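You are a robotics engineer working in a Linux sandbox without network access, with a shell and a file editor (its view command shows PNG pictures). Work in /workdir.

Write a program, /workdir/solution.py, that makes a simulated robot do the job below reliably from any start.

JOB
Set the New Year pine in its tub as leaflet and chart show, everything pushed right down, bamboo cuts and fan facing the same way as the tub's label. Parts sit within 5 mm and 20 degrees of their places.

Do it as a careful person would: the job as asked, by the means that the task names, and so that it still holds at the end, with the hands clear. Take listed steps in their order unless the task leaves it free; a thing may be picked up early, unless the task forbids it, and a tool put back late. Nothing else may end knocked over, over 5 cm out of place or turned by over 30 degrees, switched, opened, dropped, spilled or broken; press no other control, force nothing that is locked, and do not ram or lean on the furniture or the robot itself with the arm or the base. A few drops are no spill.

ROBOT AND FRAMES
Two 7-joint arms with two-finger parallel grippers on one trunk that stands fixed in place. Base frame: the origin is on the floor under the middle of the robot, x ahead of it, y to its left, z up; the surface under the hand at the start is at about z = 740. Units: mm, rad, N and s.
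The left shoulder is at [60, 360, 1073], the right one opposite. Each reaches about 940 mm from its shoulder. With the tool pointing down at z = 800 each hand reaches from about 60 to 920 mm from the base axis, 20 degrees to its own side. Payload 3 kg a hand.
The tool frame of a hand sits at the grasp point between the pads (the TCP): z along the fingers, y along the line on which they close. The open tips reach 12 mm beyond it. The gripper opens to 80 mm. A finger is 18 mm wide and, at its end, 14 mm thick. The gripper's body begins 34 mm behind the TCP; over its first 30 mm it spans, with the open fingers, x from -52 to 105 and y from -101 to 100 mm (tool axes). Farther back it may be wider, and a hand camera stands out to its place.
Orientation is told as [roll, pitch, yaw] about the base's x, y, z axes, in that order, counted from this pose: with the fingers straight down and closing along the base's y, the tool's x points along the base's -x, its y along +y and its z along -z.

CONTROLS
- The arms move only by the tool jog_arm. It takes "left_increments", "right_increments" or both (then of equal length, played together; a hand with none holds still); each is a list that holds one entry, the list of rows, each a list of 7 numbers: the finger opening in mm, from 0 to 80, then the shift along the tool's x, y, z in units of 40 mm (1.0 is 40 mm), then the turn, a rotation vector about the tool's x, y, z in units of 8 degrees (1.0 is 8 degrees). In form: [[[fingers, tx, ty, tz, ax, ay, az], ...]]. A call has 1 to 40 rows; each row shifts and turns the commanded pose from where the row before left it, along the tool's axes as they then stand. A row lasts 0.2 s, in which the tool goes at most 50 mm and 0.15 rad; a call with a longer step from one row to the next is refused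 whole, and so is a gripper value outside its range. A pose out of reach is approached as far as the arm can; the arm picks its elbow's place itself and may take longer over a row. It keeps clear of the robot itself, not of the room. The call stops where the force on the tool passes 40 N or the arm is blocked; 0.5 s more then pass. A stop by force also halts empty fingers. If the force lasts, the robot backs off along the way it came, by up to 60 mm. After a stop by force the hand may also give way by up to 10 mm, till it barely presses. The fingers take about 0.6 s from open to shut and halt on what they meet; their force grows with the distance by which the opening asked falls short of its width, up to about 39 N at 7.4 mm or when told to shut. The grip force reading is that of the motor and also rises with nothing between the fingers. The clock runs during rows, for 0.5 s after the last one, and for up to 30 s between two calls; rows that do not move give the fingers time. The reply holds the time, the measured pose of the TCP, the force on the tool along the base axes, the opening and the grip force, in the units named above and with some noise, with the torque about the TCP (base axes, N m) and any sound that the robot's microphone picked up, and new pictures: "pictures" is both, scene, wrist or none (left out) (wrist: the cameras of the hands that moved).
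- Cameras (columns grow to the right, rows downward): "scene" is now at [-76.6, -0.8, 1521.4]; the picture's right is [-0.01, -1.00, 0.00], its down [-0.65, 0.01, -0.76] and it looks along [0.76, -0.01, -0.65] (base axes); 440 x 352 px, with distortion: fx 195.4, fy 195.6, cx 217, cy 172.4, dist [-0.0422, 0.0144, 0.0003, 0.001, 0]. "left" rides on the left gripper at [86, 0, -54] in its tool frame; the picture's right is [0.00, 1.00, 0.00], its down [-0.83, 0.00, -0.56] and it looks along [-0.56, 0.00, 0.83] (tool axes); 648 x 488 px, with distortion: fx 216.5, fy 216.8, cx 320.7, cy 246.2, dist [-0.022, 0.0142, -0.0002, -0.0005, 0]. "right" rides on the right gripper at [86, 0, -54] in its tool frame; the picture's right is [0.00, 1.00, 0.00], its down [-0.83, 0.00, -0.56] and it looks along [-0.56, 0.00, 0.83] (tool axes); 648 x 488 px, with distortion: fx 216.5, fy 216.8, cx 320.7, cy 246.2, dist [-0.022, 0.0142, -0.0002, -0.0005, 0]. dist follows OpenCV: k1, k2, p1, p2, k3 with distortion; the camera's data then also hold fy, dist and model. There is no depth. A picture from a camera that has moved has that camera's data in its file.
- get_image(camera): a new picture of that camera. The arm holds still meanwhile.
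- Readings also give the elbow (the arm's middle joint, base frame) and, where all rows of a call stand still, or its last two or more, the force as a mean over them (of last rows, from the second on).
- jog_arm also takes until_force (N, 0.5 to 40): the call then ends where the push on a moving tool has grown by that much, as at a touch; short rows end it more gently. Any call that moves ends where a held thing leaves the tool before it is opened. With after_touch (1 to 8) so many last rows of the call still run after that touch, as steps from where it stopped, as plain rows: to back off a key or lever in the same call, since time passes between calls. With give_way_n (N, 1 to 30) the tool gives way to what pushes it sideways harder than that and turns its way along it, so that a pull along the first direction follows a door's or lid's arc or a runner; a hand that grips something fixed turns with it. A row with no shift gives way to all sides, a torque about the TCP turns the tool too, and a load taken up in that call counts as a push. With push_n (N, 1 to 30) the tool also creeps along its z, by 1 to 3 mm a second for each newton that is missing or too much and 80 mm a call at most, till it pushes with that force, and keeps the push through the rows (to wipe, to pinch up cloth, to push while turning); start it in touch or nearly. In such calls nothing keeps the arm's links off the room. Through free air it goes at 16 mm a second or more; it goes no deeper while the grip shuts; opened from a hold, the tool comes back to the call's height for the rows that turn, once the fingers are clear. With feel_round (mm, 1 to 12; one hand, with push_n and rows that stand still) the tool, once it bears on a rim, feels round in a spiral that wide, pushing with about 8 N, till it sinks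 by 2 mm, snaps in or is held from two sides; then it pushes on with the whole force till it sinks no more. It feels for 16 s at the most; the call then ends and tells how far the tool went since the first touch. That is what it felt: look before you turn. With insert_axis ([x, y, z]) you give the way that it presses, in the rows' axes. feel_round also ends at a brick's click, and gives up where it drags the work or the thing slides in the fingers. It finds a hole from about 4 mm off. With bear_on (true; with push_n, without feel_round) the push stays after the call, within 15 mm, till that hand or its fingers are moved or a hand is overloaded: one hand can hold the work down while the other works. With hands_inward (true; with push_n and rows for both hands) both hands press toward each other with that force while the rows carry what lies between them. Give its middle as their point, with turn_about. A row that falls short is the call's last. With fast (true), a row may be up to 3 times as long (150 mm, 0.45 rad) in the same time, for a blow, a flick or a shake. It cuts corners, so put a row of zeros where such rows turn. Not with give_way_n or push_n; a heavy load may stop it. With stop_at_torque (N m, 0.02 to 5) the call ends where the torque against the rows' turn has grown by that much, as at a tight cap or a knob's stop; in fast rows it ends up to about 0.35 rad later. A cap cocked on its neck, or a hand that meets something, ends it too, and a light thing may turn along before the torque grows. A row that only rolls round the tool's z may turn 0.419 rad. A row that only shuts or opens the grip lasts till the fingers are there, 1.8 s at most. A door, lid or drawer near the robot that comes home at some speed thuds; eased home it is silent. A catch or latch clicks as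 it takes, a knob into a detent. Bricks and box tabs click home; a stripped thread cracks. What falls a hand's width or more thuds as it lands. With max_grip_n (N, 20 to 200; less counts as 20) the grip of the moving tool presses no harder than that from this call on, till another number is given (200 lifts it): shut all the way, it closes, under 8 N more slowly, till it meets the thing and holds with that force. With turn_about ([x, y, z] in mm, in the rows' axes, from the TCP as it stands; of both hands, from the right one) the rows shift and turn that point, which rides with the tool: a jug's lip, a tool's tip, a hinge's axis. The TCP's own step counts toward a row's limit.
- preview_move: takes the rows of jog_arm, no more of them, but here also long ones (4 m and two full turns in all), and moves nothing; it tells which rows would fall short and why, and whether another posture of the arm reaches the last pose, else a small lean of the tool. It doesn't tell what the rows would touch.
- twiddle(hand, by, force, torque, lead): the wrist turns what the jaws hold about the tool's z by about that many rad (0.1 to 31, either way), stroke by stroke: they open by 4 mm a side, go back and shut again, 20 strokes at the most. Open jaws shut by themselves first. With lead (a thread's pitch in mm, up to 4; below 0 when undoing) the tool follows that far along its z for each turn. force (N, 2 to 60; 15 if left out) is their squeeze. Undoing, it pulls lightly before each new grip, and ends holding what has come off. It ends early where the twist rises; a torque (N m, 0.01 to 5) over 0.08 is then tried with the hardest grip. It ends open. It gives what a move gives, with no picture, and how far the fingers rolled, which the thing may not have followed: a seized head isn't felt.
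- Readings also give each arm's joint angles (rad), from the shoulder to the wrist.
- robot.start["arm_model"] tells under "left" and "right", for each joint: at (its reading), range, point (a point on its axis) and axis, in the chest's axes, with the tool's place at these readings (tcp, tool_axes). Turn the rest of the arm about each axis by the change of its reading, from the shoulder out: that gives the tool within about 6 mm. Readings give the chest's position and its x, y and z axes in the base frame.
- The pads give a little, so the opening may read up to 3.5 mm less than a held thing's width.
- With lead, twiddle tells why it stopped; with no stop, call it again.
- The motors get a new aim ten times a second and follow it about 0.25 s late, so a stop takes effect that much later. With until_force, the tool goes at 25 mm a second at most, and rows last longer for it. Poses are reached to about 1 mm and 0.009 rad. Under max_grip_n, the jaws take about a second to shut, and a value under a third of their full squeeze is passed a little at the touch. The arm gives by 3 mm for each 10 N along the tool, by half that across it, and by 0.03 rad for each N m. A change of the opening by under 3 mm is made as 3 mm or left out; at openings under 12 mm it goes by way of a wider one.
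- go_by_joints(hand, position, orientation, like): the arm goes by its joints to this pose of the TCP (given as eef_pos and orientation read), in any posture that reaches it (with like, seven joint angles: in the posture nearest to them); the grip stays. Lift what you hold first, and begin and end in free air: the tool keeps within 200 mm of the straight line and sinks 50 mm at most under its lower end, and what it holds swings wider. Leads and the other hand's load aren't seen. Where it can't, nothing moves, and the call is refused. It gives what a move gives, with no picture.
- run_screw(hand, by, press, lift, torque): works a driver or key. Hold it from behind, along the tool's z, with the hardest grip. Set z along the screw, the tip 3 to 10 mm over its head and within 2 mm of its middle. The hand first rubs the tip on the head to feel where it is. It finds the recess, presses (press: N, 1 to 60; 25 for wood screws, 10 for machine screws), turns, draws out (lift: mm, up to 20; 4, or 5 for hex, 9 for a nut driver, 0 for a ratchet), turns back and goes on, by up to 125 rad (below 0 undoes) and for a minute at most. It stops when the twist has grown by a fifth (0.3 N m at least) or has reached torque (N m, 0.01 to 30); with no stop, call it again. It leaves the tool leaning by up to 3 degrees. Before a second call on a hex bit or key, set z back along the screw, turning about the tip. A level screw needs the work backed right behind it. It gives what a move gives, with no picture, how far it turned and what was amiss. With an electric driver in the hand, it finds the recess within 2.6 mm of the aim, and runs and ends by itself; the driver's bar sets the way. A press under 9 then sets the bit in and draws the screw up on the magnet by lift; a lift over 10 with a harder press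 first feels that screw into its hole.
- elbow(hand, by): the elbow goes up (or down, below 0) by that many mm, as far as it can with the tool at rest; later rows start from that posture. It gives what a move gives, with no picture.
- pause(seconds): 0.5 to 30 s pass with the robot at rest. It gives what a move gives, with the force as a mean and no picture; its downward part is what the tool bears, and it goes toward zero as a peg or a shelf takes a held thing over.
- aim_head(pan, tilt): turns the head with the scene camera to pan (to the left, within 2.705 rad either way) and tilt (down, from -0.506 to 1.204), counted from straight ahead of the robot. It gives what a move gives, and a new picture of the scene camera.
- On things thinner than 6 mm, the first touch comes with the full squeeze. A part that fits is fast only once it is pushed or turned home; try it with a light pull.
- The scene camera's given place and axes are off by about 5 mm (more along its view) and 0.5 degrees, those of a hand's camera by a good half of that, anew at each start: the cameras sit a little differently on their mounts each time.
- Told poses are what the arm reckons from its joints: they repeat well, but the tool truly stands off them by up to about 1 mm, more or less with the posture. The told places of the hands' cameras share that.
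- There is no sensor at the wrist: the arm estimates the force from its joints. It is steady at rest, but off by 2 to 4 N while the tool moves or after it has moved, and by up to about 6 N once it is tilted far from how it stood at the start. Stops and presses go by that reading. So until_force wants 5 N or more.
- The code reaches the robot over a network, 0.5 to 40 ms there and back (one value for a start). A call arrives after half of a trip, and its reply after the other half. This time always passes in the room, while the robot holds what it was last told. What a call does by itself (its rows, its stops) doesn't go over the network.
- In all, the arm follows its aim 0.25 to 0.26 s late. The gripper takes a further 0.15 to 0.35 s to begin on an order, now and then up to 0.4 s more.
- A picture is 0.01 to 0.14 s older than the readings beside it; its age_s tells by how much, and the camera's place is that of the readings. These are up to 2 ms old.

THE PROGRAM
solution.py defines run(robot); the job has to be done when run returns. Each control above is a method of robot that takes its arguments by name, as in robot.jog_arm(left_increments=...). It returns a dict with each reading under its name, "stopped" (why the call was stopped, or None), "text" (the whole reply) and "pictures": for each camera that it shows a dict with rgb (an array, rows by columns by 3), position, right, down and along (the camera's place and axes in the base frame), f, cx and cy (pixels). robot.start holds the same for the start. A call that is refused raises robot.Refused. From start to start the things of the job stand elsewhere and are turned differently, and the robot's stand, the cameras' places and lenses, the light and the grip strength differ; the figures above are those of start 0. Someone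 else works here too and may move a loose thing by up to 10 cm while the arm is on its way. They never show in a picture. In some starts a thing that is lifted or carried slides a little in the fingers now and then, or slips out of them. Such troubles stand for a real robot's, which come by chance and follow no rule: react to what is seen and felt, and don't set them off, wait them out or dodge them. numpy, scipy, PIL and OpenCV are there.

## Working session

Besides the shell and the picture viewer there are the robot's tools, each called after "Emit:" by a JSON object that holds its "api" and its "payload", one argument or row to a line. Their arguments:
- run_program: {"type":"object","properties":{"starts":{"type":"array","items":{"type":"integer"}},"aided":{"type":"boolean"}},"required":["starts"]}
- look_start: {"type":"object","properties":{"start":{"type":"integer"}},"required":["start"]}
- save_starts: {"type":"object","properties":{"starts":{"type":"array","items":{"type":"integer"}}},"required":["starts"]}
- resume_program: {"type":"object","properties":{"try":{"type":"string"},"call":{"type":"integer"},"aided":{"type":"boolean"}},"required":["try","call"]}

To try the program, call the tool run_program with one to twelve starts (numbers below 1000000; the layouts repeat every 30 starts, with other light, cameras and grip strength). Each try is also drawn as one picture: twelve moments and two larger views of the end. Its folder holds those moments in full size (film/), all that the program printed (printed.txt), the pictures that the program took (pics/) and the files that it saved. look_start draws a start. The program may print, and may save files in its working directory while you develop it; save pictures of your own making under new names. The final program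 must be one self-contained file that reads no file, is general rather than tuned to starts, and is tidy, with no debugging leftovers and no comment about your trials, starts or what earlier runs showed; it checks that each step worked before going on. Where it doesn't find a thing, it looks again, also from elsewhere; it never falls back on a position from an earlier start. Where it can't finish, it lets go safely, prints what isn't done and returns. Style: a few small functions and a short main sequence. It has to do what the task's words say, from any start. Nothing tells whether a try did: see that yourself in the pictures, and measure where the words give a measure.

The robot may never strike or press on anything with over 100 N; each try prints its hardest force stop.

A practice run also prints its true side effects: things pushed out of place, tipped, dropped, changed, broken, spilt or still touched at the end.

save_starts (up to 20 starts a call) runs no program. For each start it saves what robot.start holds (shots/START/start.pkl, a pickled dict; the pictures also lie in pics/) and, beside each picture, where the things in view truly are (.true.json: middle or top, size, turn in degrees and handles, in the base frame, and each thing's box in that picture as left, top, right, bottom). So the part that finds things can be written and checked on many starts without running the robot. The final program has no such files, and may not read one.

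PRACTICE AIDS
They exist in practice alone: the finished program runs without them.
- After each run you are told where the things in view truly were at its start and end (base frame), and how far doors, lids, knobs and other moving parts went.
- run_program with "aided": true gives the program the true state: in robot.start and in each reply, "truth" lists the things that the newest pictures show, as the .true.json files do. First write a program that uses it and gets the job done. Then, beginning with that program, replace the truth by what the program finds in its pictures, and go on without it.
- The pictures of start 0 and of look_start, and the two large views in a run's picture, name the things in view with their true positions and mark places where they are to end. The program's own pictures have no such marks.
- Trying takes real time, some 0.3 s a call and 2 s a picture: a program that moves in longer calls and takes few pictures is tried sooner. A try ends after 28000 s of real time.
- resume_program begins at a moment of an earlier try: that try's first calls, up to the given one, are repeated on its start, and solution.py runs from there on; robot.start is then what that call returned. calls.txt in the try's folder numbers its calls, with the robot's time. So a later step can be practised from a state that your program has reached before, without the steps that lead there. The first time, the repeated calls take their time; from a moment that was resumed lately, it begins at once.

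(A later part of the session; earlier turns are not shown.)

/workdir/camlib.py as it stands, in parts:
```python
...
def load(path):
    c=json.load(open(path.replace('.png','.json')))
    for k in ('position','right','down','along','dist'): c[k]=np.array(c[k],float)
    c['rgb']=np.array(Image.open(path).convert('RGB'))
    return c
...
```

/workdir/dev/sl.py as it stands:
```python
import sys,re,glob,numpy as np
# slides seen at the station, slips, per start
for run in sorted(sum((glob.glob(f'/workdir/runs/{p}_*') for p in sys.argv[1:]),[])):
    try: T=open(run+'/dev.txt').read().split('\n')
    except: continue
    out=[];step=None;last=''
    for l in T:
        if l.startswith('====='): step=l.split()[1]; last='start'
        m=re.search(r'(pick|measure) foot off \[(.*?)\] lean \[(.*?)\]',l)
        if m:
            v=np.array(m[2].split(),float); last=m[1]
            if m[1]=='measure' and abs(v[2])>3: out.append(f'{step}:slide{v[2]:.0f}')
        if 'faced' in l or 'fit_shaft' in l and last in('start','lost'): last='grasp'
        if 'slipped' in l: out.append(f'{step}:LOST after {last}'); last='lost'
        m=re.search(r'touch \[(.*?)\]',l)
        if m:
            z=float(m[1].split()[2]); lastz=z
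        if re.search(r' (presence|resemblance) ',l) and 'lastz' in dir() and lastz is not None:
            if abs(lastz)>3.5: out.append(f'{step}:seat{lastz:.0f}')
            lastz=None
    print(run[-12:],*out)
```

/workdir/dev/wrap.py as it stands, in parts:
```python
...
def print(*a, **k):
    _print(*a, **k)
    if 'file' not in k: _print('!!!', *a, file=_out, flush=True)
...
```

```bash
cd /workdir && sed -n 340,720p dev/core.py
```

```text
    """One arm with its gripper and camera."""

    def __init__(self, robot, side):
        self.robot, self.side, self.sign = robot, side, 1 if side == 'left' else -1
        self.opening, self.bias = 80, np.zeros(3)
        self.held = None  # the pose of the part in the tool's frame
        self.read(robot.start)
        picture, camera = robot.start['pictures'][side], np.eye(4)
        camera[:3, :3] = Rotation.from_matrix(np.transpose([picture[k] for k in ('right', 'down', 'along')])).as_matrix()
        camera[:3, 3] = picture['position']
        self.mount = inv(self.pose) @ camera

    def read(self, reply):
        turn = Rotation.from_euler('xyz', reply[self.side + '_orientation']).as_rotvec(degrees=True)
        self.pose = frame(reply[self.side + '_eef_pos'] + self.bias, turn) @ FINGERS_DOWN
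        self.gap = reply[self.side + '_finger_gap']
        empty = self.gap < 5 or reply[self.side + '_grasp_force'] < 3 or 'left the tool' in (reply.get('stopped') or '')
        if self.held is not None and empty:
            self.held = None
            raise Setback('it slipped out of the fingers')
        return reply

    def steps(self, way, pace):
        """Shifts and turns, in the units of a row, that go straight from pose to pose at `pace` mm a row."""
        steps = []
        for start, end in zip((self.pose, *way), way):
            change = inv(start) @ end
            shift, turn = change[:3, 3], Rotation.from_matrix(change[:3, :3]).as_rotvec(degrees=True)
            count = int(max(norm(shift), 5.5 * norm(turn)) / pace) + 1
            steps += [(*shift @ frame(turn=turn * k / count)[:3, :3] / count / 40, *turn / count / 8) for k in range(count)]
        return steps

    def jog(self, steps, **options):
        rows = [[float(number) for number in (self.opening, *step)] for step in steps]
        for k in range(0, len(rows), 40):
            reply = self.read(self.robot.jog_arm(**{self.side + '_increments': [rows[k:k + 40]]}, **options))
            if reply['stopped']:
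                break
        if reply['stopped'] and 'until_force' not in options:
            raise Setback(f'the {self.side} arm was stopped ({reply["stopped"]})')
        return reply

    def move(self, *way, pace=40):
        self.jog(self.steps(way, pace))

    def reach(self, pose, pace):
        """Come to rest at the pose."""
        for _ in range(2):
            self.jog(self.steps([pose], pace) + [np.zeros(6)] * 4)
            if norm((self.pose - pose)[:3, 3]) < 4:
                return
        raise OutOfReach(f'the {self.side} arm fell short')

    def feel(self, *way, pace, force):
        """Go along the way till the push grows by that force, and tell whether it did."""
        return bool(self.jog(self.steps(way, pace), until_force=force)['stopped'])

    def view(self):
        return View(self.robot.get_image(camera=self.side)['pictures'][self.side], self.pose @ self.mount)

    def look(self, *way):
        """A view from the end of the way, once the arm has come to rest."""
        self.jog(self.steps(way, 40) + [np.zeros(6)] * 5)
        return self.view()

    def grip(self, opening):
        self.opening, self.held = min(opening, 80), None
        self.jog([np.zeros(6)])

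    def camera_at(self, position, yaw, dip):
        return tool_at(position, yaw, dip) @ frame(-self.mount[:3, 3])

    def carrying(self, *way):
        """The tool's poses that put the held part at these."""
        return [pose @ inv(self.held) for pose in way]

    def park(self, posture=ELBOW_UP):
        """Wait high and to the side, and undo any twist that the arm has gathered."""
        pose = tool_at((470, 330 * self.sign, 1170), -15 * self.sign, 55)
        self.move(frame((*pose[:2, 3] - self.pose[:2, 3], 0)) @ raised(self.pose, 1120))
        position, angles = pose[:3, 3].tolist(), Rotation.from_matrix((pose @ FINGERS_DOWN)[:3, :3]).as_euler('xyz').tolist()
        for _ in range(2):
            with suppress(self.robot.Refused):
                return self.read(self.robot.go_by_joints(hand=self.side, position=position, orientation=angles, like=posture))
            self.move(pose)

    def survey(self, y, height, attempt):
        """Three views of the table about that y; each attempt takes them from other places."""
        x, y, z = 450 - 20 * (attempt % 3), y + 12 * (attempt % 2), height + 30 * (attempt % 3)
        return [self.look(self.camera_at((x, y + shift, z), -shift / 8, 60)) for shift in self.sign * np.array([100, 0, -100])]

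    def pull_out(self, part, pose, depth):
        """Grip the part that stands at this pose and draw it out of its hole. Tells how far it slid in the fingers."""
        level = (inv(pose) @ self.pose)[2, 3]
        heights = np.arange(max(level - 110, 40), min(level + 25, part.length - 3))
        before = grain(self.view(), part, pose, heights)
        self.grip(0)
        if abs(self.gap - part.width) > 7:
            raise Setback('the fingers did not close on it')
        self.held = inv(self.pose) @ pose
        self.move(*self.carrying(pose @ frame((0, 0, depth + 8))), pace=15)
        view = self.view()
        slide = max(range(-5, 40), key=lambda slide: before @ grain(view, part, self.pose @ self.held, heights - slide))
        self.held = self.held @ frame(-slide * UP)
        return slide

    def height_over(self, seat):
        return (inv(seat) @ self.pose @ self.held)[2, 3]

    def push_down(self, seat):
        """Push the held part down the hole that it is in, and tell whether it met the seat."""
        return any(self.feel(frame((0, 0, -self.height_over(seat) - 14)) @ self.pose, pace=4, force=force)
                   and self.height_over(seat) < leeway for force, leeway in ((8, 3), (16, 10)))

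    def insert(self, seat, depth):
        """Feel the held part into the hole over that seat and push it down. Tells whether it met the seat."""
        def at(height, nudge=(0, 0)):
            return seat @ frame((*nudge, depth + height)) @ inv(self.held)

        self.move(at(20), pace=25)
        if self.feel(at(7), pace=4, force=8):
            return False
        for nudge in ((0, 0), (1.5, 0), (-1.5, 0), (0, 1.5), (0, -1.5)):
            self.reach(at(7, nudge), pace=10)
            self.feel(at(5, nudge), at(-14, nudge), pace=1.2, force=6)
            if self.height_over(seat) < depth - 8 and self.push_down(seat):
                return True
            self.move(frame((0, 0, depth + 7 - self.height_over(seat))) @ self.pose, pace=10)
        return False

    def draw_back(self):
        self.move(backed(self.pose, 0, 15), backed(self.pose, 70, 55), pace=25)

    def let_go(self, width):
        """Open the fingers and draw them off along themselves, then back and up."""
        self.grip(width + 16)
        clear = self.pose @ frame((0, 0, -60))
        self.move(clear, pace=20)
        self.move(raised(backed(clear, 70, 30), 1060))


# ---------------------------------------------------------------- the job

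class Job:
    def __init__(self, robot):
        self.hands = {side: Hand(robot, side) for side in ('left', 'right')}
        self.tub, self.planted, self.origin = None, {}, None

    def hands_for(self, step):
        """The hand that does the step, and the other one."""
        return sorted(self.hands.values(), key=lambda hand: hand.side != step.side)

    def seat(self, hole, yaw=0):
        return self.tub @ upright((*HOLES[hole][:2], -HOLE_DEPTH), yaw)

    def presence(self, hand, parts):
        """How well that hand's camera sees these parts standing in their holes."""
        view = hand.look()
        return np.mean([resemblance([view], parts[hole], self.seat(hole)[None, :3, 3], in_tub=True) for hole in parts])

    def calibrate(self):
        """Find the tub, learn from it how each camera sits on its hand, and make the two arms agree on its place."""
        hands = self.hands.values()
        for hand in hands:
            hand.move(raised(hand.pose, 1120))
            hand.park()
        for attempt in range(TRIES):
            middle = spot_tub([hand.look() for hand in hands], TABLE + TUB_HEIGHT, {})[:3, 3]
            tubs, remounts, shares = zip(*(self.circle_tub(hand, middle + 8 * attempt * UP) for hand in hands))
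            if np.min(shares) > 0.7 and norm((tubs[0] - tubs[1])[:3, 3]) < 8:
                self.tub = tubs[0]
                for hand, tub, remount in zip(hands, tubs, remounts):
                    hand.mount, hand.bias = hand.mount @ remount, (self.tub - tub)[:3, 3]
                    hand.pose = frame(hand.bias) @ hand.pose
                return
        raise Setback('the tub was not found')

    def circle_tub(self, hand, middle):
        views = [hand.look(hand.camera_at(placed(upright(middle, yaw * hand.sign), (-back, 0, up)), yaw * hand.sign, dip))
                 for yaw, dip, back, up in ((-50, 55, 130, 175), (-25, 88, 110, 190), (30, 55, 130, 175), (0, 45, 200, 130))]
        hand.move(raised(hand.pose, 1100))
        hand.park()
        guess = spot_tub(views, TABLE + TUB_HEIGHT, {})
        return fit_tub(views, guess, HOLES, (20, 20, 10, 10), (10, 5, 2.5, 2), doubt=1)

    def refind_tub(self, step, attempt):
        hand, other = self.hands_for(step)
        hand.park(step.posture)
        views = other.survey(0, 1100, attempt)
        other.park()
        self.tub = spot_tub(views, self.tub[2, 3], self.planted)

    def find(self, step, attempt):
        """The rough pose of the step's part, and the depth to which it is sunk. Later attempts also search the middle."""
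        hand = self.hands[step.side]
        if step.source:
            if attempt:
                self.refind_tub(step, attempt)
            return self.seat(step.source), HOLE_DEPTH
        spots = [spot_part(hand.survey(y, TABLE + step.part.length + 165, attempt), step.part, self.tub, y)
                 for y in ((40 * hand.sign, 280 * hand.sign) if attempt > 1 else (280 * hand.sign,))]
        score, foot = max(spots, key=lambda spot: spot[0])
        hand.move(raised(hand.pose, 1080))
        if score < 0.25:
            raise Setback('it was not found')
        return upright(foot, 0), HOLDER_DEPTH

    def inspect(self, step, attempt, pose, depth):
        """The pose of the step's part, from two views close by."""
        hand, part, grasp = self.hands[step.side], step.part, grasp_of(step)
        hand.move(raised(backed(pose @ grasp, 90, 90), 1060))
        views = [hand.look(backed(pose @ grasp, 70, 90, side * (55 - 4 * attempt))) for side in (-1, 1)]
        pose, shares = fit_shaft(views, part, pose, (depth + 6, part.shaft), depth, (8, 8, 0.01, 1, 1))
        if shares.min() < 0.4:
            raise Setback('it is not where it was seen')
        if part in BAMBOOS and part is not max(BAMBOOS, key=lambda kind: resemblance(views, kind, pose[None, :3, 3])[0]):
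            raise Setback('what stands there is another bamboo')
        return faced(views, part, pose)

    def pick(self, step, attempt):
        hand = self.hands[step.side]
        pose, depth = self.find(step, attempt)
        if step.posture is not ELBOW_UP:
            hand.park(step.posture)
        pose = self.inspect(step, attempt, pose, depth)
        grasp, self.origin = pose @ grasp_of(step), (pose, depth)
        hand.opening = min(step.part.width + 24, 80)
        hand.move(backed(grasp, 70, 90), backed(grasp, 45, 45))
        hand.reach(grasp, pace=20)
        if hand.pull_out(step.part, pose, depth) > 9:
            if hand.push_down(pose):
                hand.grip(step.part.width + 24)
            raise Setback('it slid in the fingers')

    def measure(self, step, attempt):
        """Hold the part over the table's front, where both cameras see its foot, and measure how it sits in the fingers."""
        (hand, other), part = self.hands_for(step), step.part
        spot = np.array([545, 150 * hand.sign, TABLE + 30])
        lean = frame(turn=(0, 60 - step.dip, 0)) @ upright((0, 0, 0), -step.pick)  # spares the wrist, so near the body
        high, over = raised(hand.pose @ hand.held, CARRY_HEIGHT), frame(spot + 125 * UP) @ lean
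        view = hand.look(*hand.carrying(high, raised(over, CARRY_HEIGHT), frame(spot) @ lean))
        yaw = (70 - 6 * attempt) * hand.sign
        side_view = other.look(other.camera_at(placed(upright(spot, yaw), (-260, 0, 170)), yaw, 55))
        other.park()
        fits = [fit_shaft([view, side_view], part, hand.pose @ hand.held @ frame(-slide * UP), (0, min(part.shaft - 20, 80)),
                          part.length - step.below, (1, 1, 4, 1.5, 1.5)) for slide in (0, 12, 24)]
        pose, shares = max(fits, key=lambda fit: fit[1] @ (1, 3))  # the side view tells best where the part ends
        if shares.mean() > 0.55:
            hand.held = inv(hand.pose) @ pose
        hand.move(*hand.carrying(over))
        return shares.mean() > 0.55

    def aim(self, step):
        """Bring the part up to its hole, and tell whether the camera finds the hole near where it is expected."""
        hand, seat = self.hands[step.side], self.seat(step.hole, step.place - step.pick)
        ready = backed(frame(HOLE_DEPTH * UP) @ seat @ inv(hand.held), 70, 60, step.aside)
        view = hand.look(drawn_in(ready, 560), ready)
        tub, _, _ = fit_tub([view], self.tub, [hole for hole in HOLES if hole not in self.planted], (2, 2, 0.01, 0.3), (8, 4, 2))
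        tub, _, (share,) = fit_tub([view], tub, [step.hole], (2, 2, 0.01, 0.01), (2.5, 2))
        if share > 0.75:
            self.tub = tub
        return share > 0.75

    def deliver(self, step):
        """Put the held part on the bottom of its hole. Someone may have moved the tub meanwhile."""
        hand, other = self.hands_for(step)
        for attempt in range(TRIES):
            if not self.measure(step, attempt):
                continue
            if step.part in BAMBOOS and (inv(hand.held) - grasp_of(step))[2, 3] > 15:
                raise Setback('the fingers have slid up to its cut, where it may turn')
            if attempt or self.planted and self.presence(other, self.planted) < 0.3:
                self.refind_tub(step, attempt)
            if self.aim(step):
                if hand.insert(self.seat(step.hole, step.place - step.pick), HOLE_DEPTH):
                    return
                hand.draw_back()
        raise Setback('it did not go into its hole')

    def plant(self, step, attempt):
        hand = self.hands[step.side]
        self.pick(step, attempt)
        self.deliver(step)
        hand.let_go(step.part.width)
        from_near = self.presence(hand, {step.hole: step.part})
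        hand.park()
        if from_near < 0.15 and self.presence(hand, {step.hole: step.part}) < 0.15:
            raise Setback('it does not stand in its hole')
        self.planted[step.hole] = step.part
        self.planted.pop(step.source, None)

    def put_back(self, step):
        """Put the held part into the hole that it came from."""
        hand, (seat, depth) = self.hands[step.side], self.origin
        hand.move(*hand.carrying(raised(hand.pose @ hand.held, CARRY_HEIGHT)))
        hand.park(step.posture)
        for attempt in range(TRIES):
            if self.measure(step, attempt):
                hand.move(*hand.carrying(drawn_in(raised(seat, CARRY_HEIGHT), 560), raised(seat, CARRY_HEIGHT)))
                if hand.insert(seat, depth):
                    return

    def recover(self, step):
        """Free the hand and clear both hands."""
        hand, other = self.hands_for(step)
        for _ in range(2):
            with suppress(Setback):
                if hand.held is not None:
                    self.put_back(step)
                break
        hand.let_go(step.part.width + 8)
        hand.park()
        other.park()

    def carry_out(self, step):
        for attempt in range(TRIES):
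            try:
                return self.plant(step, attempt)
            except Setback as setback:
                print(f'The {step.part.name} needs another try: {setback}.')
                self.recover(step)
                if isinstance(setback, OutOfReach):
                    step = step._replace(posture=ELBOW_UP if step.posture is ELBOW_OUT else ELBOW_OUT)
        raise Setback(f'no try with the {step.part.name} worked')


def run(robot):
    job, to_do = Job(robot), list(STEPS)
    try:
        job.calibrate()
        while to_do:
            job.carry_out(to_do[0])
            del to_do[0]
    except (Setback, robot.Refused) as reason:
        print(f'Stopped: {reason}. Not planted: {", ".join(dict.fromkeys(step.part.name for step in to_do))}.')
    else:
        print('The New Year pine is set up.')
```

```bash
cd /workdir && cat dev/wrap.py && cat dev/build.sh && cat dev/sum.py
```

```text
# ======================= dev wrapper
import pickle, time, traceback
np.set_printoptions(suppress=True, precision=2, linewidth=220)
_LOG, _EV, _S = [], [], dict(n=0, pics=0, step=None, truth={})
_out = open('dev.txt', 'w')
def _p(*a): print(*a, file=_out, flush=True)
class _Proxy:
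    def __init__(s, robot): s._r, s.start, s.Refused = robot, robot.start, robot.Refused; s._note('start', {}, robot.start)
    def _note(s, name, kw, r):
        T = r.get('truth') or []
        for t in T: _S['truth'][t['name']] = t
        _S['pines'] = [t for t in T if t['name'] == 'pine sprig'] or _S.get('pines')
        _LOG.append(dict(n=_S['n'], call=name, step=_S['step'], truth=T, **{k: v for k, v in r.items() if k.startswith(('left_', 'right_', 'clock', 'stopped'))}))
        side = 'left' if 'left_increments' in kw else 'right'
        if r.get('stopped') and 'as much as was asked' not in r['stopped']: _p('   ', _S['n'], 'STOP', r['stopped'][:90], r.get(side + '_wrist_force'))
        for l in r.get('text', '').split('\n'):
            if 'sound' in l.lower() or 'heard' in l.lower() or 'thud' in l.lower(): _p('   ', _S['n'], 'SOUND', l)
    def __getattr__(s, name):
        def call(**kw):
            _S['n'] += 1
            try: r = getattr(s._r, name)(**kw)
            except s.Refused as e: _p('   ', _S['n'], 'REFUSED', name, e); raise
            _S['pics'] += len(r.get('pictures') or {})
            if name != 'preview_move': s._note(name, kw, r)
            else:
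                _S.pop('way', None)
                if 'every row' not in r['text']: _p('   ', _S['n'], 'PREVIEW', r['text'][:200])
            return r
        return call
_init = View.__init__
def _vinit(self, picture, pose): _init(self, picture, pose); self.n = _S['pics']
View.__init__ = _vinit
def _pack(a):
    if isinstance(a, View): return dict(view=a.n, pose=a.pose, focal=a.focal, centre=a.centre, dist=a.dist)
    if isinstance(a, (Part, Step)): return dict(kind=type(a).__name__, name=a.name if isinstance(a, Part) else _S['step'])
    if isinstance(a, dict): return dict(kind='dict', items={k: _pack(v) for k, v in a.items()})
    if isinstance(a, (list, tuple)): return [_pack(b) for b in a]
    if isinstance(a, np.ndarray) and a.size > 1000: return None
    return a
def _true(part, near):
    if not _S['truth']: return None
    L = _S['pines'] if part is PINE else [_S['truth'].get(part.name)]
    return min(L, key=lambda t: norm(t['centre'] - near)) if L and L[0] else None
def _yaw(p): return np.degrees(np.arctan2(p[1, 0], p[0, 0]))
def _cmp(part, pose):
    c = placed(pose, (0, 0, part.length / 2)); t = _true(part, c)
    s = f'foot {pose[:3,3]} lean {np.degrees(pose[:2,2])} yaw {_yaw(pose):.1f}'
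    return s + (f" | mid-true {c-t['centre']} tilt {t['tilt']} yaw {t['yaw']+90}" if t else '')
def _tub(p):
    t = _S['truth'].get('straw tub')
    return np.r_[p[:3, 3], _yaw(p)] - (np.r_[t['centre'][:2], 840, t['yaw'] + 90] if t else 0)
def _spy(name, show, owner=None):
    f = getattr(owner, name) if owner else globals()[name]
    def g(*a, **k):
        t0 = time.process_time(); r = f(*a, **k)
        if not owner: _EV.append(dict(f=name, n=_S['n'], step=_S['step'], args=_pack(a), kw=k, result=_pack(r), truth=dict(_S['truth']), pines=_S.get('pines')))
        s = show(r, *a)
        if s is not None: _p('   ', _S['n'], name, s, f'({time.process_time()-t0:.1f}s)' if time.process_time() - t0 > 1.5 and not owner else '')
        return r
    setattr(owner, name, g) if owner else globals().__setitem__(name, g)
_spy('spot_tub', lambda r, *a: _tub(r))
_spy('fit_tub', lambda r, *a: f'{_tub(r[0])} {r[2]} ' + (f'{r[1][:3,3]}' if len(a[0]) > 1 else f'{len(a[2])} holes'))
_spy('spot_part', lambda r, *a: r[1]); _spy('pull_out', lambda r, *a: f'slide {r}', Hand)
_spy('resemblance', lambda r, *a: f'{r.max():.2f}' if len(r) > 1 else None); _spy('presence', lambda r, *a: f'{r:.2f}', Job)
_spy('fit_shaft', lambda r, *a: f'{_cmp(a[1], r[0])} {r[1]}')
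_spy('faced', lambda r, *a: f'{_yaw(r):.1f}' if a[1].radius != 6 else None)
def _held(r, job, step, *a):
    hand = job.hands[step.side]; nominal = upright((0, 0, step.part.length - step.below), step.pick) @ tool_at((-step.back, 0, 0), 0, step.dip)
    d = upright((0, 0, 0), -step.pick) @ nominal @ hand.held
    return f'foot off {d[:3,3]} lean {np.degrees(d[:2,2])} gap {hand.gap}'
_spy('pick', _held, Job); _spy('measure', _held, Job); _spy('refind_tub', lambda r, *a: 'REFIND', Job)
_steps, _jog = Hand.steps, Hand.jog
def _hsteps(self, way, pace):
    _S['way'] = way; return _steps(self, way, pace)
Hand.steps = _hsteps
def _hjog(self, steps, **k):
    way = _S.pop('way', None)
    r = _jog(self, steps, **k)
    if way and not r['stopped'] and 'until_force' not in k and norm((self.pose - way[-1])[:3, 3]) > 3: _p('   ', _S['n'], 'SHORT', self.side, (self.pose - way[-1])[:3, 3], way[-1][:3, 3], r[self.side + '_joint angles'])
    if _S.get('ins'):
        d = inv(_S['ins'][0]) @ self.pose @ self.held
        _p('   ', _S['n'], 'touch' if r['stopped'] else 'free', d[:3, 3], np.degrees(d[:2, 2]), _LOG[-1][self.side + '_wrist_force'])
    return r
Hand.jog = _hjog
_insert = Hand.insert
def _jinsert(self, *a):
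    _S['ins'] = a
    try: return _insert(self, *a)
    finally: _S['ins'] = None
Hand.insert = _jinsert
_carry = Job.carry_out
def _jcarry(self, step):
    _S['step'] = STEPS.index(step); _p('=====', _S['step'], step.part.name, step.side, _LOG[-1].get('clock'))
    r = _carry(self, step); t = _S['truth'].get('straw tub')
    if t:
        seat = placed(upright((*t['centre'][:2], 790), t['yaw'] + 90), (*HOLES[step.hole][:2], step.part.length / 2)); q = _true(step.part, seat)
        _p('    END', q['centre'] - seat, 'tilt', q['tilt'], 'yaw', q['yaw'] - t['yaw'], q['foot_top_z'], 'tub', t['centre'][:2], t['yaw'] + 90)
    return r
Job.carry_out = _jcarry
_print = print
def print(*a, **k):
    _print(*a, **k)
    if 'file' not in k: _print('!!!', *a, file=_out, flush=True)
_run = run
def run(robot):
    try: _run(_Proxy(robot))
    except Exception: print(traceback.format_exc()[-900:])
    finally: pickle.dump((_LOG, _EV), open('log.pkl', 'wb'))
cd /workdir && cat dev/core.py dev/wrap.py $1 > solution.py && python -m py_compile solution.py
import sys,re,numpy as np
for run in sys.argv[1:]:
    T=open(run+'/dev.txt').read().split('\n'); E=[];R=[];S=[];tc=[];F=[]
    for l in T:
        if l.startswith('====='): tc.append(0)
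        m=re.match(r'\s+END \[(.*?)\] tilt (\d+) yaw (\S+) \[(\S+),',l)
        if m: E.append(f"{np.linalg.norm([float(x) for x in m[1].split()]):.1f}"+(f"/y{float(m[3]):.0f}" if len(E) in (0,1,2,6) and abs(float(m[3]))>4 else '')+('' if 788<float(m[4])<791 else '/z'+m[4]))
        if ' resemblance ' in l or ' presence ' in l: R.append(float(l.split()[2]))
        if ' touch ' in l and tc: tc[-1]+=1
        m=re.search(r'fit_shaft.*\[([\d. ]+)\] *$',l)
        if m: F.append(min(float(x) for x in m[1].split()))
        if re.search('STOP|REFUSED|REFIND|SOUND|!!!',l) and 'set up' not in l: S.append(l.strip()[:100])
        m=re.search(r'SHORT \w+ \[(.*?)\]',l)
        if m and np.linalg.norm([float(x) for x in m[1].split()])>6: S.append(l.strip()[:130])
    print(run[5:],*E,'| res',min(R),'fit',min(F),'touch',''.join(map(str,tc)))
    for s in S: print('     ',s)
```

```bash
cd /workdir && cp dev/core.py dev/core_v5b.py && sh dev/build.sh && echo ok
```

```text
ok
```

Emit:
{"api": "run_program", "payload": {
  "starts": [132,133,135,136],
  "aided": true
}}

```text
start 132: the program ran to its end; ended at 673 s after 437 calls; force stops 0; side effects: none; picture: runs/031_start132/film.png
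truly, at the start (base frame, mm): straw tub middle [760.0, -3.0, 790.0], turned -96.0 degrees; tall bamboo middle [770.0, 360.0, 898.0], turned -90.0 degrees; medium bamboo middle [770.0, 200.0, 873.0], turned -90.0 degrees; short bamboo middle [770.0, 280.0, 850.0], turned -90.0 degrees; pine sprig middle [772.0, -199.0, 851.0], turned -90.0 degrees; pine sprig middle [770.0, -358.0, 851.0], turned -90.0 degrees; gold fan middle [629.0, 220.0, 815.0], turned -90.0 degrees; plum blossom sprig middle [770.0, -280.0, 839.0], turned -90.0 degrees; red berry sprig middle [630.0, -220.0, 829.0], turned -90.0 degrees; purple rosette middle [630.0, -320.0, 796.0], turned -90.0 degrees
truly, at the end (base frame, mm): straw tub middle [760.0, -3.0, 790.0], turned -96.0 degrees; tall bamboo middle [806.0, -7.0, 940.0], turned -97.0 degrees; medium bamboo middle [775.0, 15.0, 915.0], turned -98.0 degrees; short bamboo middle [770.0, -22.0, 892.0], turned -95.0 degrees; pine sprig middle [772.0, -66.0, 893.0], turned -85.0 degrees; pine sprig middle [789.0, 52.0, 893.0], turned -103.0 degrees; gold fan middle [744.0, -1.0, 857.0], turned -96.0 degrees; plum blossom sprig middle [737.0, 51.0, 881.0], turned -89.0 degrees; red berry sprig middle [726.0, -51.0, 871.0], turned -88.0 degrees; purple rosette middle [704.0, 3.0, 838.0], turned -106.0 degrees
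The New Year pine is set up.

start 133: the program ran to its end; ended at 676 s after 437 calls; force stops 0; side effects: none; picture: runs/031_start133/film.png
truly, at the start (base frame, mm): straw tub middle [717.0, -18.0, 790.0], turned -101.0 degrees; tall bamboo middle [770.0, 360.0, 898.0], turned -90.0 degrees; medium bamboo middle [770.0, 200.0, 873.0], turned -90.0 degrees; short bamboo middle [770.0, 280.0, 850.0], turned -90.0 degrees; pine sprig middle [772.0, -199.0, 851.0], turned -90.0 degrees; pine sprig middle [770.0, -358.0, 851.0], turned -90.0 degrees; gold fan middle [629.0, 220.0, 815.0], turned -90.0 degrees; plum blossom sprig middle [770.0, -280.0, 839.0], turned -90.0 degrees; red berry sprig middle [630.0, -220.0, 829.0], turned -90.0 degrees; purple rosette middle [630.0, -320.0, 796.0], turned -90.0 degrees
truly, at the end (base frame, mm): straw tub middle [717.0, -18.0, 790.0], turned -101.0 degrees; tall bamboo middle [762.0, -27.0, 940.0], turned -102.0 degrees; medium bamboo middle [733.0, -1.0, 915.0], turned -102.0 degrees; short bamboo middle [726.0, -37.0, 892.0], turned -102.0 degrees; pine sprig middle [726.0, -79.0, 892.0], turned -91.0 degrees; pine sprig middle [747.0, 39.0, 893.0], turned -107.0 degrees; gold fan middle [701.0, -15.0, 857.0], turned -101.0 degrees; plum blossom sprig middle [699.0, 38.0, 881.0], turned -94.0 degrees; red berry sprig middle [680.0, -65.0, 871.0], turned -93.0 degrees; purple rosette middle [662.0, -7.0, 838.0], turned -110.0 degrees
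The New Year pine is set up.

start 135: the program ran to its end; ended at 673 s after 440 calls; force stops 0; side effects: none; picture: runs/031_start135/film.png
truly, at the start (base frame, mm): straw tub middle [695.0, -20.0, 790.0], turned -76.0 degrees; tall bamboo middle [770.0, 360.0, 898.0], turned -90.0 degrees; medium bamboo middle [770.0, 200.0, 873.0], turned -90.0 degrees; short bamboo middle [770.0, 280.0, 850.0], turned -90.0 degrees; pine sprig middle [772.0, -199.0, 851.0], turned -90.0 degrees; pine sprig middle [770.0, -358.0, 851.0], turned -90.0 degrees; gold fan middle [629.0, 220.0, 815.0], turned -90.0 degrees; plum blossom sprig middle [770.0, -280.0, 839.0], turned -90.0 degrees; red berry sprig middle [630.0, -220.0, 829.0], turned -90.0 degrees; purple rosette middle [630.0, -320.0, 796.0], turned -90.0 degrees; planting chart middle [991.0, -288.0, 873.0], turned -84.0 degrees
truly, at the end (base frame, mm): straw tub middle [695.0, -20.0, 790.0], turned -76.0 degrees; tall bamboo middle [740.0, -8.0, 940.0], turned -75.0 degrees; medium bamboo middle [702.0, 2.0, 915.0], turned -75.0 degrees; short bamboo middle [711.0, -35.0, 892.0], turned -72.0 degrees; pine sprig middle [728.0, -72.0, 892.0], turned -66.0 degrees; pine sprig middle [704.0, 40.0, 892.0], turned -82.0 degrees; gold fan middle [681.0, -23.0, 857.0], turned -76.0 degrees; plum blossom sprig middle [656.0, 23.0, 882.0], turned -76.0 degrees; red berry sprig middle [680.0, -78.0, 871.0], turned -67.0 degrees; purple rosette middle [640.0, -34.0, 838.0], turned -83.0 degrees
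The New Year pine is set up.

start 136: the program ran to its end; ended at 682 s after 439 calls; force stops 0; side effects: none; picture: runs/031_start136/film.png
truly, at the start (base frame, mm): straw tub middle [705.0, 13.0, 790.0], turned -77.0 degrees; tall bamboo middle [770.0, 360.0, 898.0], turned -90.0 degrees; medium bamboo middle [770.0, 200.0, 873.0], turned -90.0 degrees; short bamboo middle [770.0, 280.0, 850.0], turned -90.0 degrees; pine sprig middle [772.0, -198.0, 851.0], turned -90.0 degrees; pine sprig middle [770.0, -358.0, 851.0], turned -90.0 degrees; gold fan middle [629.0, 220.0, 815.0], turned -90.0 degrees; plum blossom sprig middle [770.0, -280.0, 839.0], turned -90.0 degrees; red berry sprig middle [630.0, -220.0, 829.0], turned -90.0 degrees; purple rosette middle [630.0, -320.0, 796.0], turned -90.0 degrees
truly, at the end (base frame, mm): straw tub middle [705.0, 13.0, 790.0], turned -77.0 degrees; tall bamboo middle [751.0, 23.0, 940.0], turned -78.0 degrees; medium bamboo middle [713.0, 35.0, 915.0], turned -77.0 degrees; short bamboo middle [721.0, -2.0, 892.0], turned -75.0 degrees; pine sprig middle [738.0, -38.0, 893.0], turned -68.0 degrees; pine sprig middle [712.0, 75.0, 892.0], turned -84.0 degrees; gold fan middle [689.0, 10.0, 857.0], turned -77.0 degrees; plum blossom sprig middle [666.0, 58.0, 882.0], turned -71.0 degrees; red berry sprig middle [689.0, -45.0, 871.0], turned -69.0 degrees; purple rosette middle [650.0, 0.0, 838.0], turned -87.0 degrees
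The New Year pine is set up.
```

```bash
cd /workdir && python dev/sum.py runs/031_*; python dev/sl.py 031; cat runs/031_start132/dev.txt | head -90
```

```text
031_start132 0.8 0.8 1.4 2.9 2.3 3.4 1.0 0.6 1.2 1.0 | res 0.42 fit 0.34 touch 1111111111
031_start133 0.3 1.7 1.3 1.1 3.3 3.1 0.3 0.6 0.7 0.8 | res 0.47 fit 0.34 touch 1111111111
031_start135 0.9 0.5 1.2 0.9 3.4 4.4 1.8 0.9 1.0 1.1 | res 0.42 fit 0.35 touch 2111111111
031_start136 1.2 0.6 1.4 2.1 0.9 0.9 0.7 0.8 1.2 0.8 | res 0.43 fit 0.33 touch 1111111111
      21 REFUSED go_by_joints it found no way there; nothing moved
031_start132
031_start133
031_start135 8:slide-5 9:slide-3
031_start136
    10 spot_tub [-8.   5.   0.  -1.5] 
    21 spot_tub [-4.  3.  0. -3.] 
    21 fit_tub [-0.42  0.61 -1.53 -0.3 ] [1. 1. 1. 1.] [-1.41  2.69 -0.41] 
    32 spot_tub [-4.  -1.   0.  -1.5] 
    32 fit_tub [-0.43  0.54  0.14 -0.03] [0.95 1.   1.   1.  ] [0.71 0.   3.96] 
===== 0 tall bamboo left 56.7
    38 resemblance 0.82 
    38 spot_part [771.   361.   746.47] 
    44 fit_shaft foot [772.   359.51 746.47] lean [-0.62  0.1 ] yaw 0.0 | mid-true [ 0.37 -0.22 -1.54] tilt 0 yaw 0.0 [0.78 0.79] 
    44 faced 1.0 
    50 pull_out slide 0 
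    50 pick foot off [-0.07 -0.58  0.12] lean [0.06 0.05] gap 29.1 
    56 fit_shaft foot [541.67 148.48 771.02] lean [3.8  0.37] yaw 15.1 | mid-true [-1.38 -0.54 -1.31] tilt 4 yaw 14.0 [0.81 1.  ] 
    56 fit_shaft foot [541.68 148.51 770.84] lean [3.79 0.35] yaw 15.1 | mid-true [-1.4  -0.57 -1.49] tilt 4 yaw 14.0 [0.79 1.  ] 
    56 fit_shaft foot [541.7  148.55 770.65] lean [3.78 0.32] yaw 15.1 | mid-true [-1.42 -0.61 -1.68] tilt 4 yaw 14.0 [0.79 1.  ] 
    57 measure foot off [-2.89 -1.4   0.59] lean [0.83 0.37] gap 29.1 
    59 fit_tub [ 0.54 -0.07 -1.53 -0.33] [0.71] 9 holes 
    59 fit_tub [ 0.5  -0.15 -1.53 -0.33] [1.] 1 holes 
    60 free [ 0.01 -0.22 70.85] [-0.09  0.01] [-0.7, 0.2, 1.9]
    61 free [-0.62  0.47 55.95] [0.03 0.03] [0.2, 0.4, 0.9]
    62 free [ 0.02 -0.64 57.25] [0.03 0.03] [-0.4, 0.0, -0.2]
    63 free [-0.13 -0.25 35.65] [0.03 0.03] [-0.5, 0.0, 2.1]
    64 touch [-0.11 -0.45  0.35] [0.03 0.03] [-0.6, 0.7, 2.2]
    69 presence 0.81 
    END [0.25 0.81 0.  ] tilt 0 yaw -1.0 [790.0, 1090.0] tub [760.0, -3.0] -6.0
===== 1 short bamboo left 116.1
    77 resemblance 0.83 
    77 spot_part [774.   280.   746.47] 
    83 fit_shaft foot [771.53 279.56 746.47] lean [-1.    0.04] yaw 0.0 | mid-true [-0.26 -0.37 -1.04] tilt 0 yaw 0.0 [0.87 0.94] 
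    83 faced -1.5 
    89 pull_out slide 0 
    89 pick foot off [-0.44  0.34  0.18] lean [0.04 0.08] gap 28.9 
    95 fit_shaft foot [542.38 149.7  769.72] lean [12.87  0.39] yaw 7.9 | mid-true [-1.6  0.4 -2.4] tilt 13 yaw 9.0 [0.94 0.98] 
    95 fit_shaft foot [542.39 149.71 769.59] lean [12.83  0.38] yaw 7.9 | mid-true [-1.65  0.39 -2.51] tilt 13 yaw 9.0 [0.94 0.98] 
    95 fit_shaft foot [537.25 149.25 746.75] lean [12.71  0.68] yaw 7.9 | mid-true [ -7.01   0.46 -25.31] tilt 13 yaw 9.0 [0.63 0.56] 
    96 measure foot off [-1.8  -0.27 -0.69] lean [0.89 0.3 ] gap 28.9 
    98 presence 0.70 
    100 fit_tub [ 0.54  0.17 -1.53 -0.34] [0.74] 8 holes 
    100 fit_tub [ 0.5   0.13 -1.53 -0.34] [1.] 1 holes 
    101 free [ 0.1  -1.68 70.32] [-0.28  0.26] [-0.6, 0.3, 2.8]
    102 free [-0.2   1.6  57.08] [ 0.28 -0.24] [-1.3, 0.4, 2.7]
    103 free [ 0.02 -0.6  56.41] [-0.17  0.2 ] [-1.5, 0.4, 3.1]
    104 free [-0.09  0.18 36.08] [ 0.2  -0.02] [-0.6, 0.1, 2.6]
    105 touch [ 0.21  0.14 -0.61] [ 0.09 -0.  ] [-0.2, -1.2, 2.8]
    110 presence 0.81 
    END [-0.    0.65 -0.5 ] tilt 0 yaw 1.0 [790.0, 995.0] tub [760.0, -3.0] -6.0
===== 2 medium bamboo left 176.4
    118 resemblance 0.79 
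    118 spot_part [774.   199.   746.47] 
    124 fit_shaft foot [771.   199.29 746.47] lean [-0.33  0.22] yaw 0.0 | mid-true [ 0.29 -0.23 -1.53] tilt 0 yaw 0.0 [0.89 0.81] 
    124 faced 1.5 
    130 pull_out slide 0 
    130 pick foot off [ 0.46 -0.5   0.65] lean [-0.12 -0.05] gap 29.1 
    136 fit_shaft foot [542.45 151.11 770.08] lean [8.55 0.22] yaw 30.0 | mid-true [-0.91 -0.41 -1.32] tilt 8 yaw 28.0 [0.85 1.  ] 
    136 fit_shaft foot [542.46 151.13 769.94] lean [8.52 0.2 ] yaw 30.0 | mid-true [-0.94 -0.43 -1.45] tilt 8 yaw 28.0 [0.85 1.  ] 
    136 fit_shaft foot [542.47 151.14 769.8 ] lean [8.51 0.19] yaw 30.0 | mid-true [-0.97 -0.44 -1.58] tilt 8 yaw 28.0 [0.85 1.  ] 
    137 measure foot off [-1.13 -0.96  0.31] lean [0.37 0.33] gap 29.1 
    139 presence 0.76 
    141 fit_tub [-0.29  0.12 -1.53 -0.38] [0.82] 7 holes 
    141 fit_tub [-0.43  0.11 -1.53 -0.38] [1.] 1 holes 
    142 free [ 0.82  0.09 69.66] [-0.2  -0.08] [-1.1, -1.1, 0.8]
    143 free [ 0.53  0.11 57.46] [-0.15 -0.  ] [-0.3, -0.5, 1.5]
    144 free [-1.03 -0.12 57.34] [0.35 0.07] [-0.4, -0.7, 1.8]
    145 free [ 0.16  0.51 36.86] [-0.05 -0.06] [-1.8, 0.2, 1.3]
    146 touch [ 0.77 -0.34 -0.44] [-0.18 -0.04] [-1.7, -0.4, 2.2]
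    151 presence 0.79 
    END [1.13 0.86 0.  ] tilt 0 yaw -2.0 [790.0, 1040.0] tub [760.0, -3.0] -6.0
===== 3 pine sprig right 237.4
    159 resemblance 0.71 
    159 spot_part [ 768.   -199.    746.47] 
    165 fit_shaft foot [ 769.9  -199.8   746.47] lean [0.42 0.27] yaw -0.0 | mid-true [-1.35 -0.32 -2.03] tilt 2 yaw 0.0 [1. 1.] 
    171 pull_out slide 0 
    171 pick foot off [ 0.69 -0.46 -0.14] lean [ 0. -0.] gap 38.0 
    177 fit_shaft foot [ 544.73 -149.8   769.6 ] lean [13.13  0.03] yaw -43.6 | mid-true [-1.79  0.24 -1.62] tilt 14 yaw -42.0 [1.   0.94] 
    177 fit_shaft foot [ 544.77 -149.8   769.32] lean [13.04  0.02] yaw -43.6 | mid-true [-1.89  0.24 -1.87] tilt 14 yaw -42.0 [1.   0.94] 
    177 fit_shaft foot [ 539.36 -149.78  746.02] lean [12.93 -0.04] yaw -43.6 | mid-true [ -7.5    0.14 -25.13] tilt 14 yaw -42.0 [0.53 0.45] 
    178 measure foot off [ 0.55 -0.42 -1.13] lean [0.27 0.13] gap 38.0 
    180 presence 0.51 
    182 fit_tub [-0.94 -0.1  -1.53 -0.24] [0.83] 6 holes 
    182 fit_tub [-0.87  0.22 -1.53 -0.24] [1.] 1 holes 
    183 free [ 0.09 -1.22 71.15] [-0.1  0.2] [0.6, -0.7, 0.3]
    184 free [ 0.78  1.22 55.86] [-0.12 -0.11] [1.7, 0.1, 0.8]
    185 free [ 0.82  0.21 57.06] [-0.12 -0.11] [1.7, 0.0, -0.1]
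    186 free [ 0.56  0.83 35.96] [-0.12 -0.11] [1.7, -0.6, 2.2]
    187 touch [ 1.02  0.31 -0.94] [-0.15 -0.08] [1.7, -0.5, 0.2]
    192 presence 0.75 
    END [-1.72 -2.23  0.5 ] tilt 2 yaw 10.0 [789.0, 996.0] tub [760.0, -3.0] -6.0
===== 4 pine sprig right 299.6
    200 resemblance 0.71 
    200 spot_part [ 771.   -358.    746.47] 
```

View /workdir/runs/031_start132/film.png

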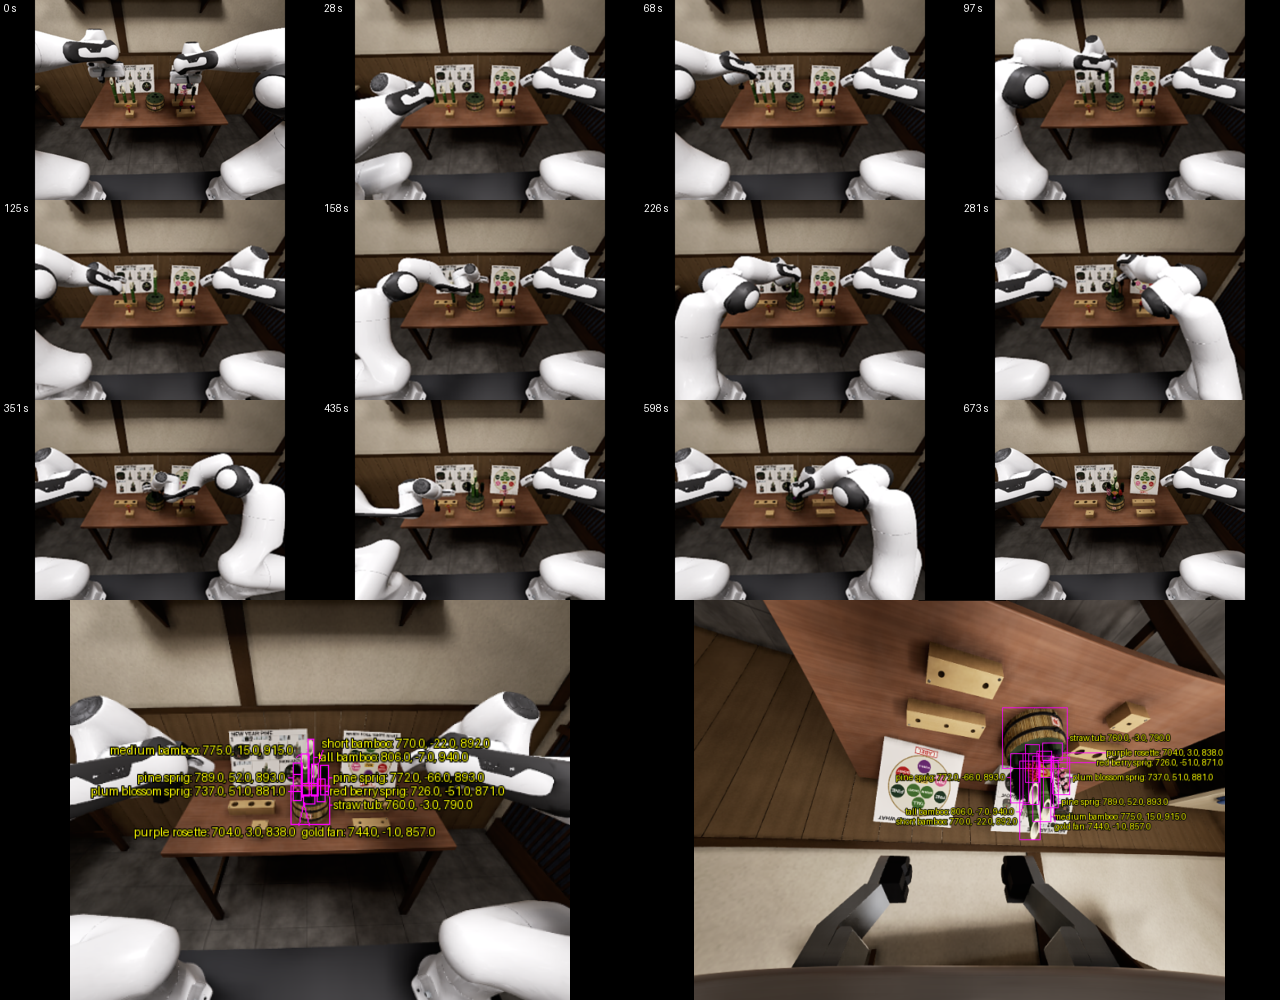

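```bash
cd /workdir && cat > dev/pe.py <<'EOF'
import sys,glob,pickle,numpy as np
np.set_printoptions(suppress=True,precision=1,linewidth=200)
H={'R':(20,-59),'L':(20,59)}
out={'R':[],'L':[]}
for run in sorted(sum([glob.glob(f'runs/{n}_*') for n in sys.argv[1:]],[])):
    try: LOG,EV=pickle.load(open(run+'/log.pkl','rb'))
    except Exception as e: continue
    last=[e for e in LOG if e['truth'] and sum(t['name']=='pine sprig' for t in e['truth'])==2 and any(t['name']=='straw tub' for t in e['truth'])]
    if not last or last[-1]['step']!=9: continue
    T=last[-1]['truth']; tub=[t for t in T if t['name']=='straw tub'][0]
    a=np.radians(tub['yaw']+90); R=np.array([[np.cos(a),np.sin(a)],[-np.sin(a),np.cos(a)]])
    s=run[5:]
    for t in T:
        if t['name']=='pine sprig':
            p=R@(np.array(t['centre'][:2])-tub['centre'][:2]); k='L' if p[1]>0 else 'R'
            d=p-H[k]; out[k].append(d); s+=f"  {k} {d} |{np.hypot(*d):.1f}| tilt {t['tilt']} yaw {t['yaw']-tub['yaw']:.0f}"
    print(s, tub['yaw']+90)
for k in out: a=np.array(out[k]); print(k,a.mean(0),a.std(0),np.hypot(*a.T).max())
print(T[0])
EOF
python dev/pe.py 019 022 023 025 026 030 031
```

```text
019_start19  R [2.7 1.1] |2.9| tilt 3 yaw 16  L [-1.6 -3.3] |3.6| tilt 2 yaw -7 -26.0
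019_start2  R [ 0.8 -0.8] |1.2| tilt 0 yaw 17  L [ 0.2 -1.4] |1.4| tilt 0 yaw 6 -31.0
019_start5  R [ 0.2 -0.5] |0.5| tilt 0 yaw 16  L [ 2.5 -0.6] |2.6| tilt 2 yaw -4 34.0
019_start9  R [-2.2 -2.1] |3.0| tilt 2 yaw 16  L [1.6 2.4] |2.9| tilt 2 yaw -7 30.0
022_start34  R [0.2 0.6] |0.6| tilt 0 yaw 10  L [-0.2  1.5] |1.5| tilt 0 yaw -6 10.0
022_start36  R [-0.3  0.5] |0.6| tilt 0 yaw 9  L [ 3.2 -2.9] |4.3| tilt 3 yaw -11 31.0
022_start38  R [ 0.6 -0.3] |0.7| tilt 0 yaw 10  L [-0.4 -1. ] |1.1| tilt 0 yaw 4 -33.0
022_start40  R [-0.3 -1.2] |1.2| tilt 0 yaw 10  L [-0.3  0.9] |0.9| tilt 0 yaw -6 -30.0
022_start41  R [0.6 0.7] |0.9| tilt 0 yaw 10  L [-0.1 -0.1] |0.2| tilt 0 yaw -6 15.0
022_start45  R [ 1.1 -0.9] |1.4| tilt 0 yaw 10  L [-3.1  0.7] |3.1| tilt 2 yaw -6 14.0
022_start47  R [1.9 0.7] |2.0| tilt 0 yaw 10  L [ 1.  -0.1] |1.0| tilt 0 yaw -9 27.0
023_start60  R [ 1.1 -0.5] |1.2| tilt 0 yaw 10  L [-0.9 -1. ] |1.4| tilt 0 yaw -9 21.0
023_start61  R [2.  0.6] |2.1| tilt 1 yaw 8  L [ 1.  -0.4] |1.1| tilt 0 yaw -10 1.0
023_start62  R [0.3 0. ] |0.3| tilt 0 yaw 11  L [0.5 0. ] |0.5| tilt 0 yaw 4 -31.0
023_start63  R [0.1 0.1] |0.1| tilt 0 yaw 9  L [1.  2.1] |2.4| tilt 2 yaw -6 11.0
023_start67  R [-1.2 -3. ] |3.2| tilt 2 yaw 9  L [ 0.1 -0.6] |0.6| tilt 0 yaw 0 -8.0
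023_start69  R [2.1 1.2] |2.4| tilt 2 yaw 10  L [ 1.  -0.7] |1.2| tilt 0 yaw -7 30.0
023_start72  R [-1.5 -2.4] |2.8| tilt 1 yaw 10  L [-2.3  2.2] |3.2| tilt 3 yaw -7 -6.0
023_start73  R [0.5 0.8] |1.0| tilt 0 yaw 9  L [-0.1  0.9] |0.9| tilt 0 yaw -7 -11.0
023_start76  R [-1.  -0.8] |1.3| tilt 0 yaw 10  L [1.  0.8] |1.3| tilt 0 yaw -10 13.0
023_start78  R [ 1.2 -0.7] |1.4| tilt 0 yaw 8  L [ 2.  -1.3] |2.4| tilt 2 yaw -8 -4.0
023_start79  R [-1.3  0.2] |1.4| tilt 0 yaw 9  L [ 0.7 -1.1] |1.3| tilt 0 yaw 4 -26.0
030_start121  R [-0.   0.6] |0.6| tilt 0 yaw 9  L [ 2.  -2.4] |3.1| tilt 2 yaw 4 1.0
030_start124  R [-1.3 -2.2] |2.5| tilt 2 yaw 10  L [-0.5 -0.5] |0.7| tilt 0 yaw -7 10.0
030_start125  R [-0.4 -1.3] |1.3| tilt 0 yaw 10  L [-0.5  0.2] |0.6| tilt 0 yaw -2 34.0
030_start126  R [ 0.5 -0. ] |0.5| tilt 0 yaw 9  L [-0.2 -0.9] |0.9| tilt 0 yaw -9 31.0
030_start48  R [1.1 0.3] |1.2| tilt 0 yaw 10  L [ 2.1 -2.3] |3.1| tilt 2 yaw -4 -4.0
031_start132  R [-1.5 -2.4] |2.8| tilt 2 yaw 11  L [ 3.1 -1.3] |3.3| tilt 2 yaw -7 -6.0
031_start133  R [0.5 0.8] |1.0| tilt 0 yaw 10  L [-1.4  2.7] |3.0| tilt 2 yaw -6 -11.0
031_start135  R [-0.6  0.6] |0.8| tilt 0 yaw 10  L [ 3.2 -3. ] |4.4| tilt 3 yaw -6 14.0
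031_start136  R [0.7 1.9] |2.0| tilt 1 yaw 9  L [ 0.8 -0.2] |0.8| tilt 0 yaw -7 13.0
R [ 0.2 -0.3] [1.2 1.2] 3.2139443122341986
L [ 0.5 -0.3] [1.5 1.5] 4.394121094625275
{'name': 'straw tub', 'centre': [705.0, 13.0, 790.0], 'size': [176.0, 176.0, 100.0], 'yaw': -77.0, 'tilt': 0, 'foot_top_z': [740.0, 840.0]}
```

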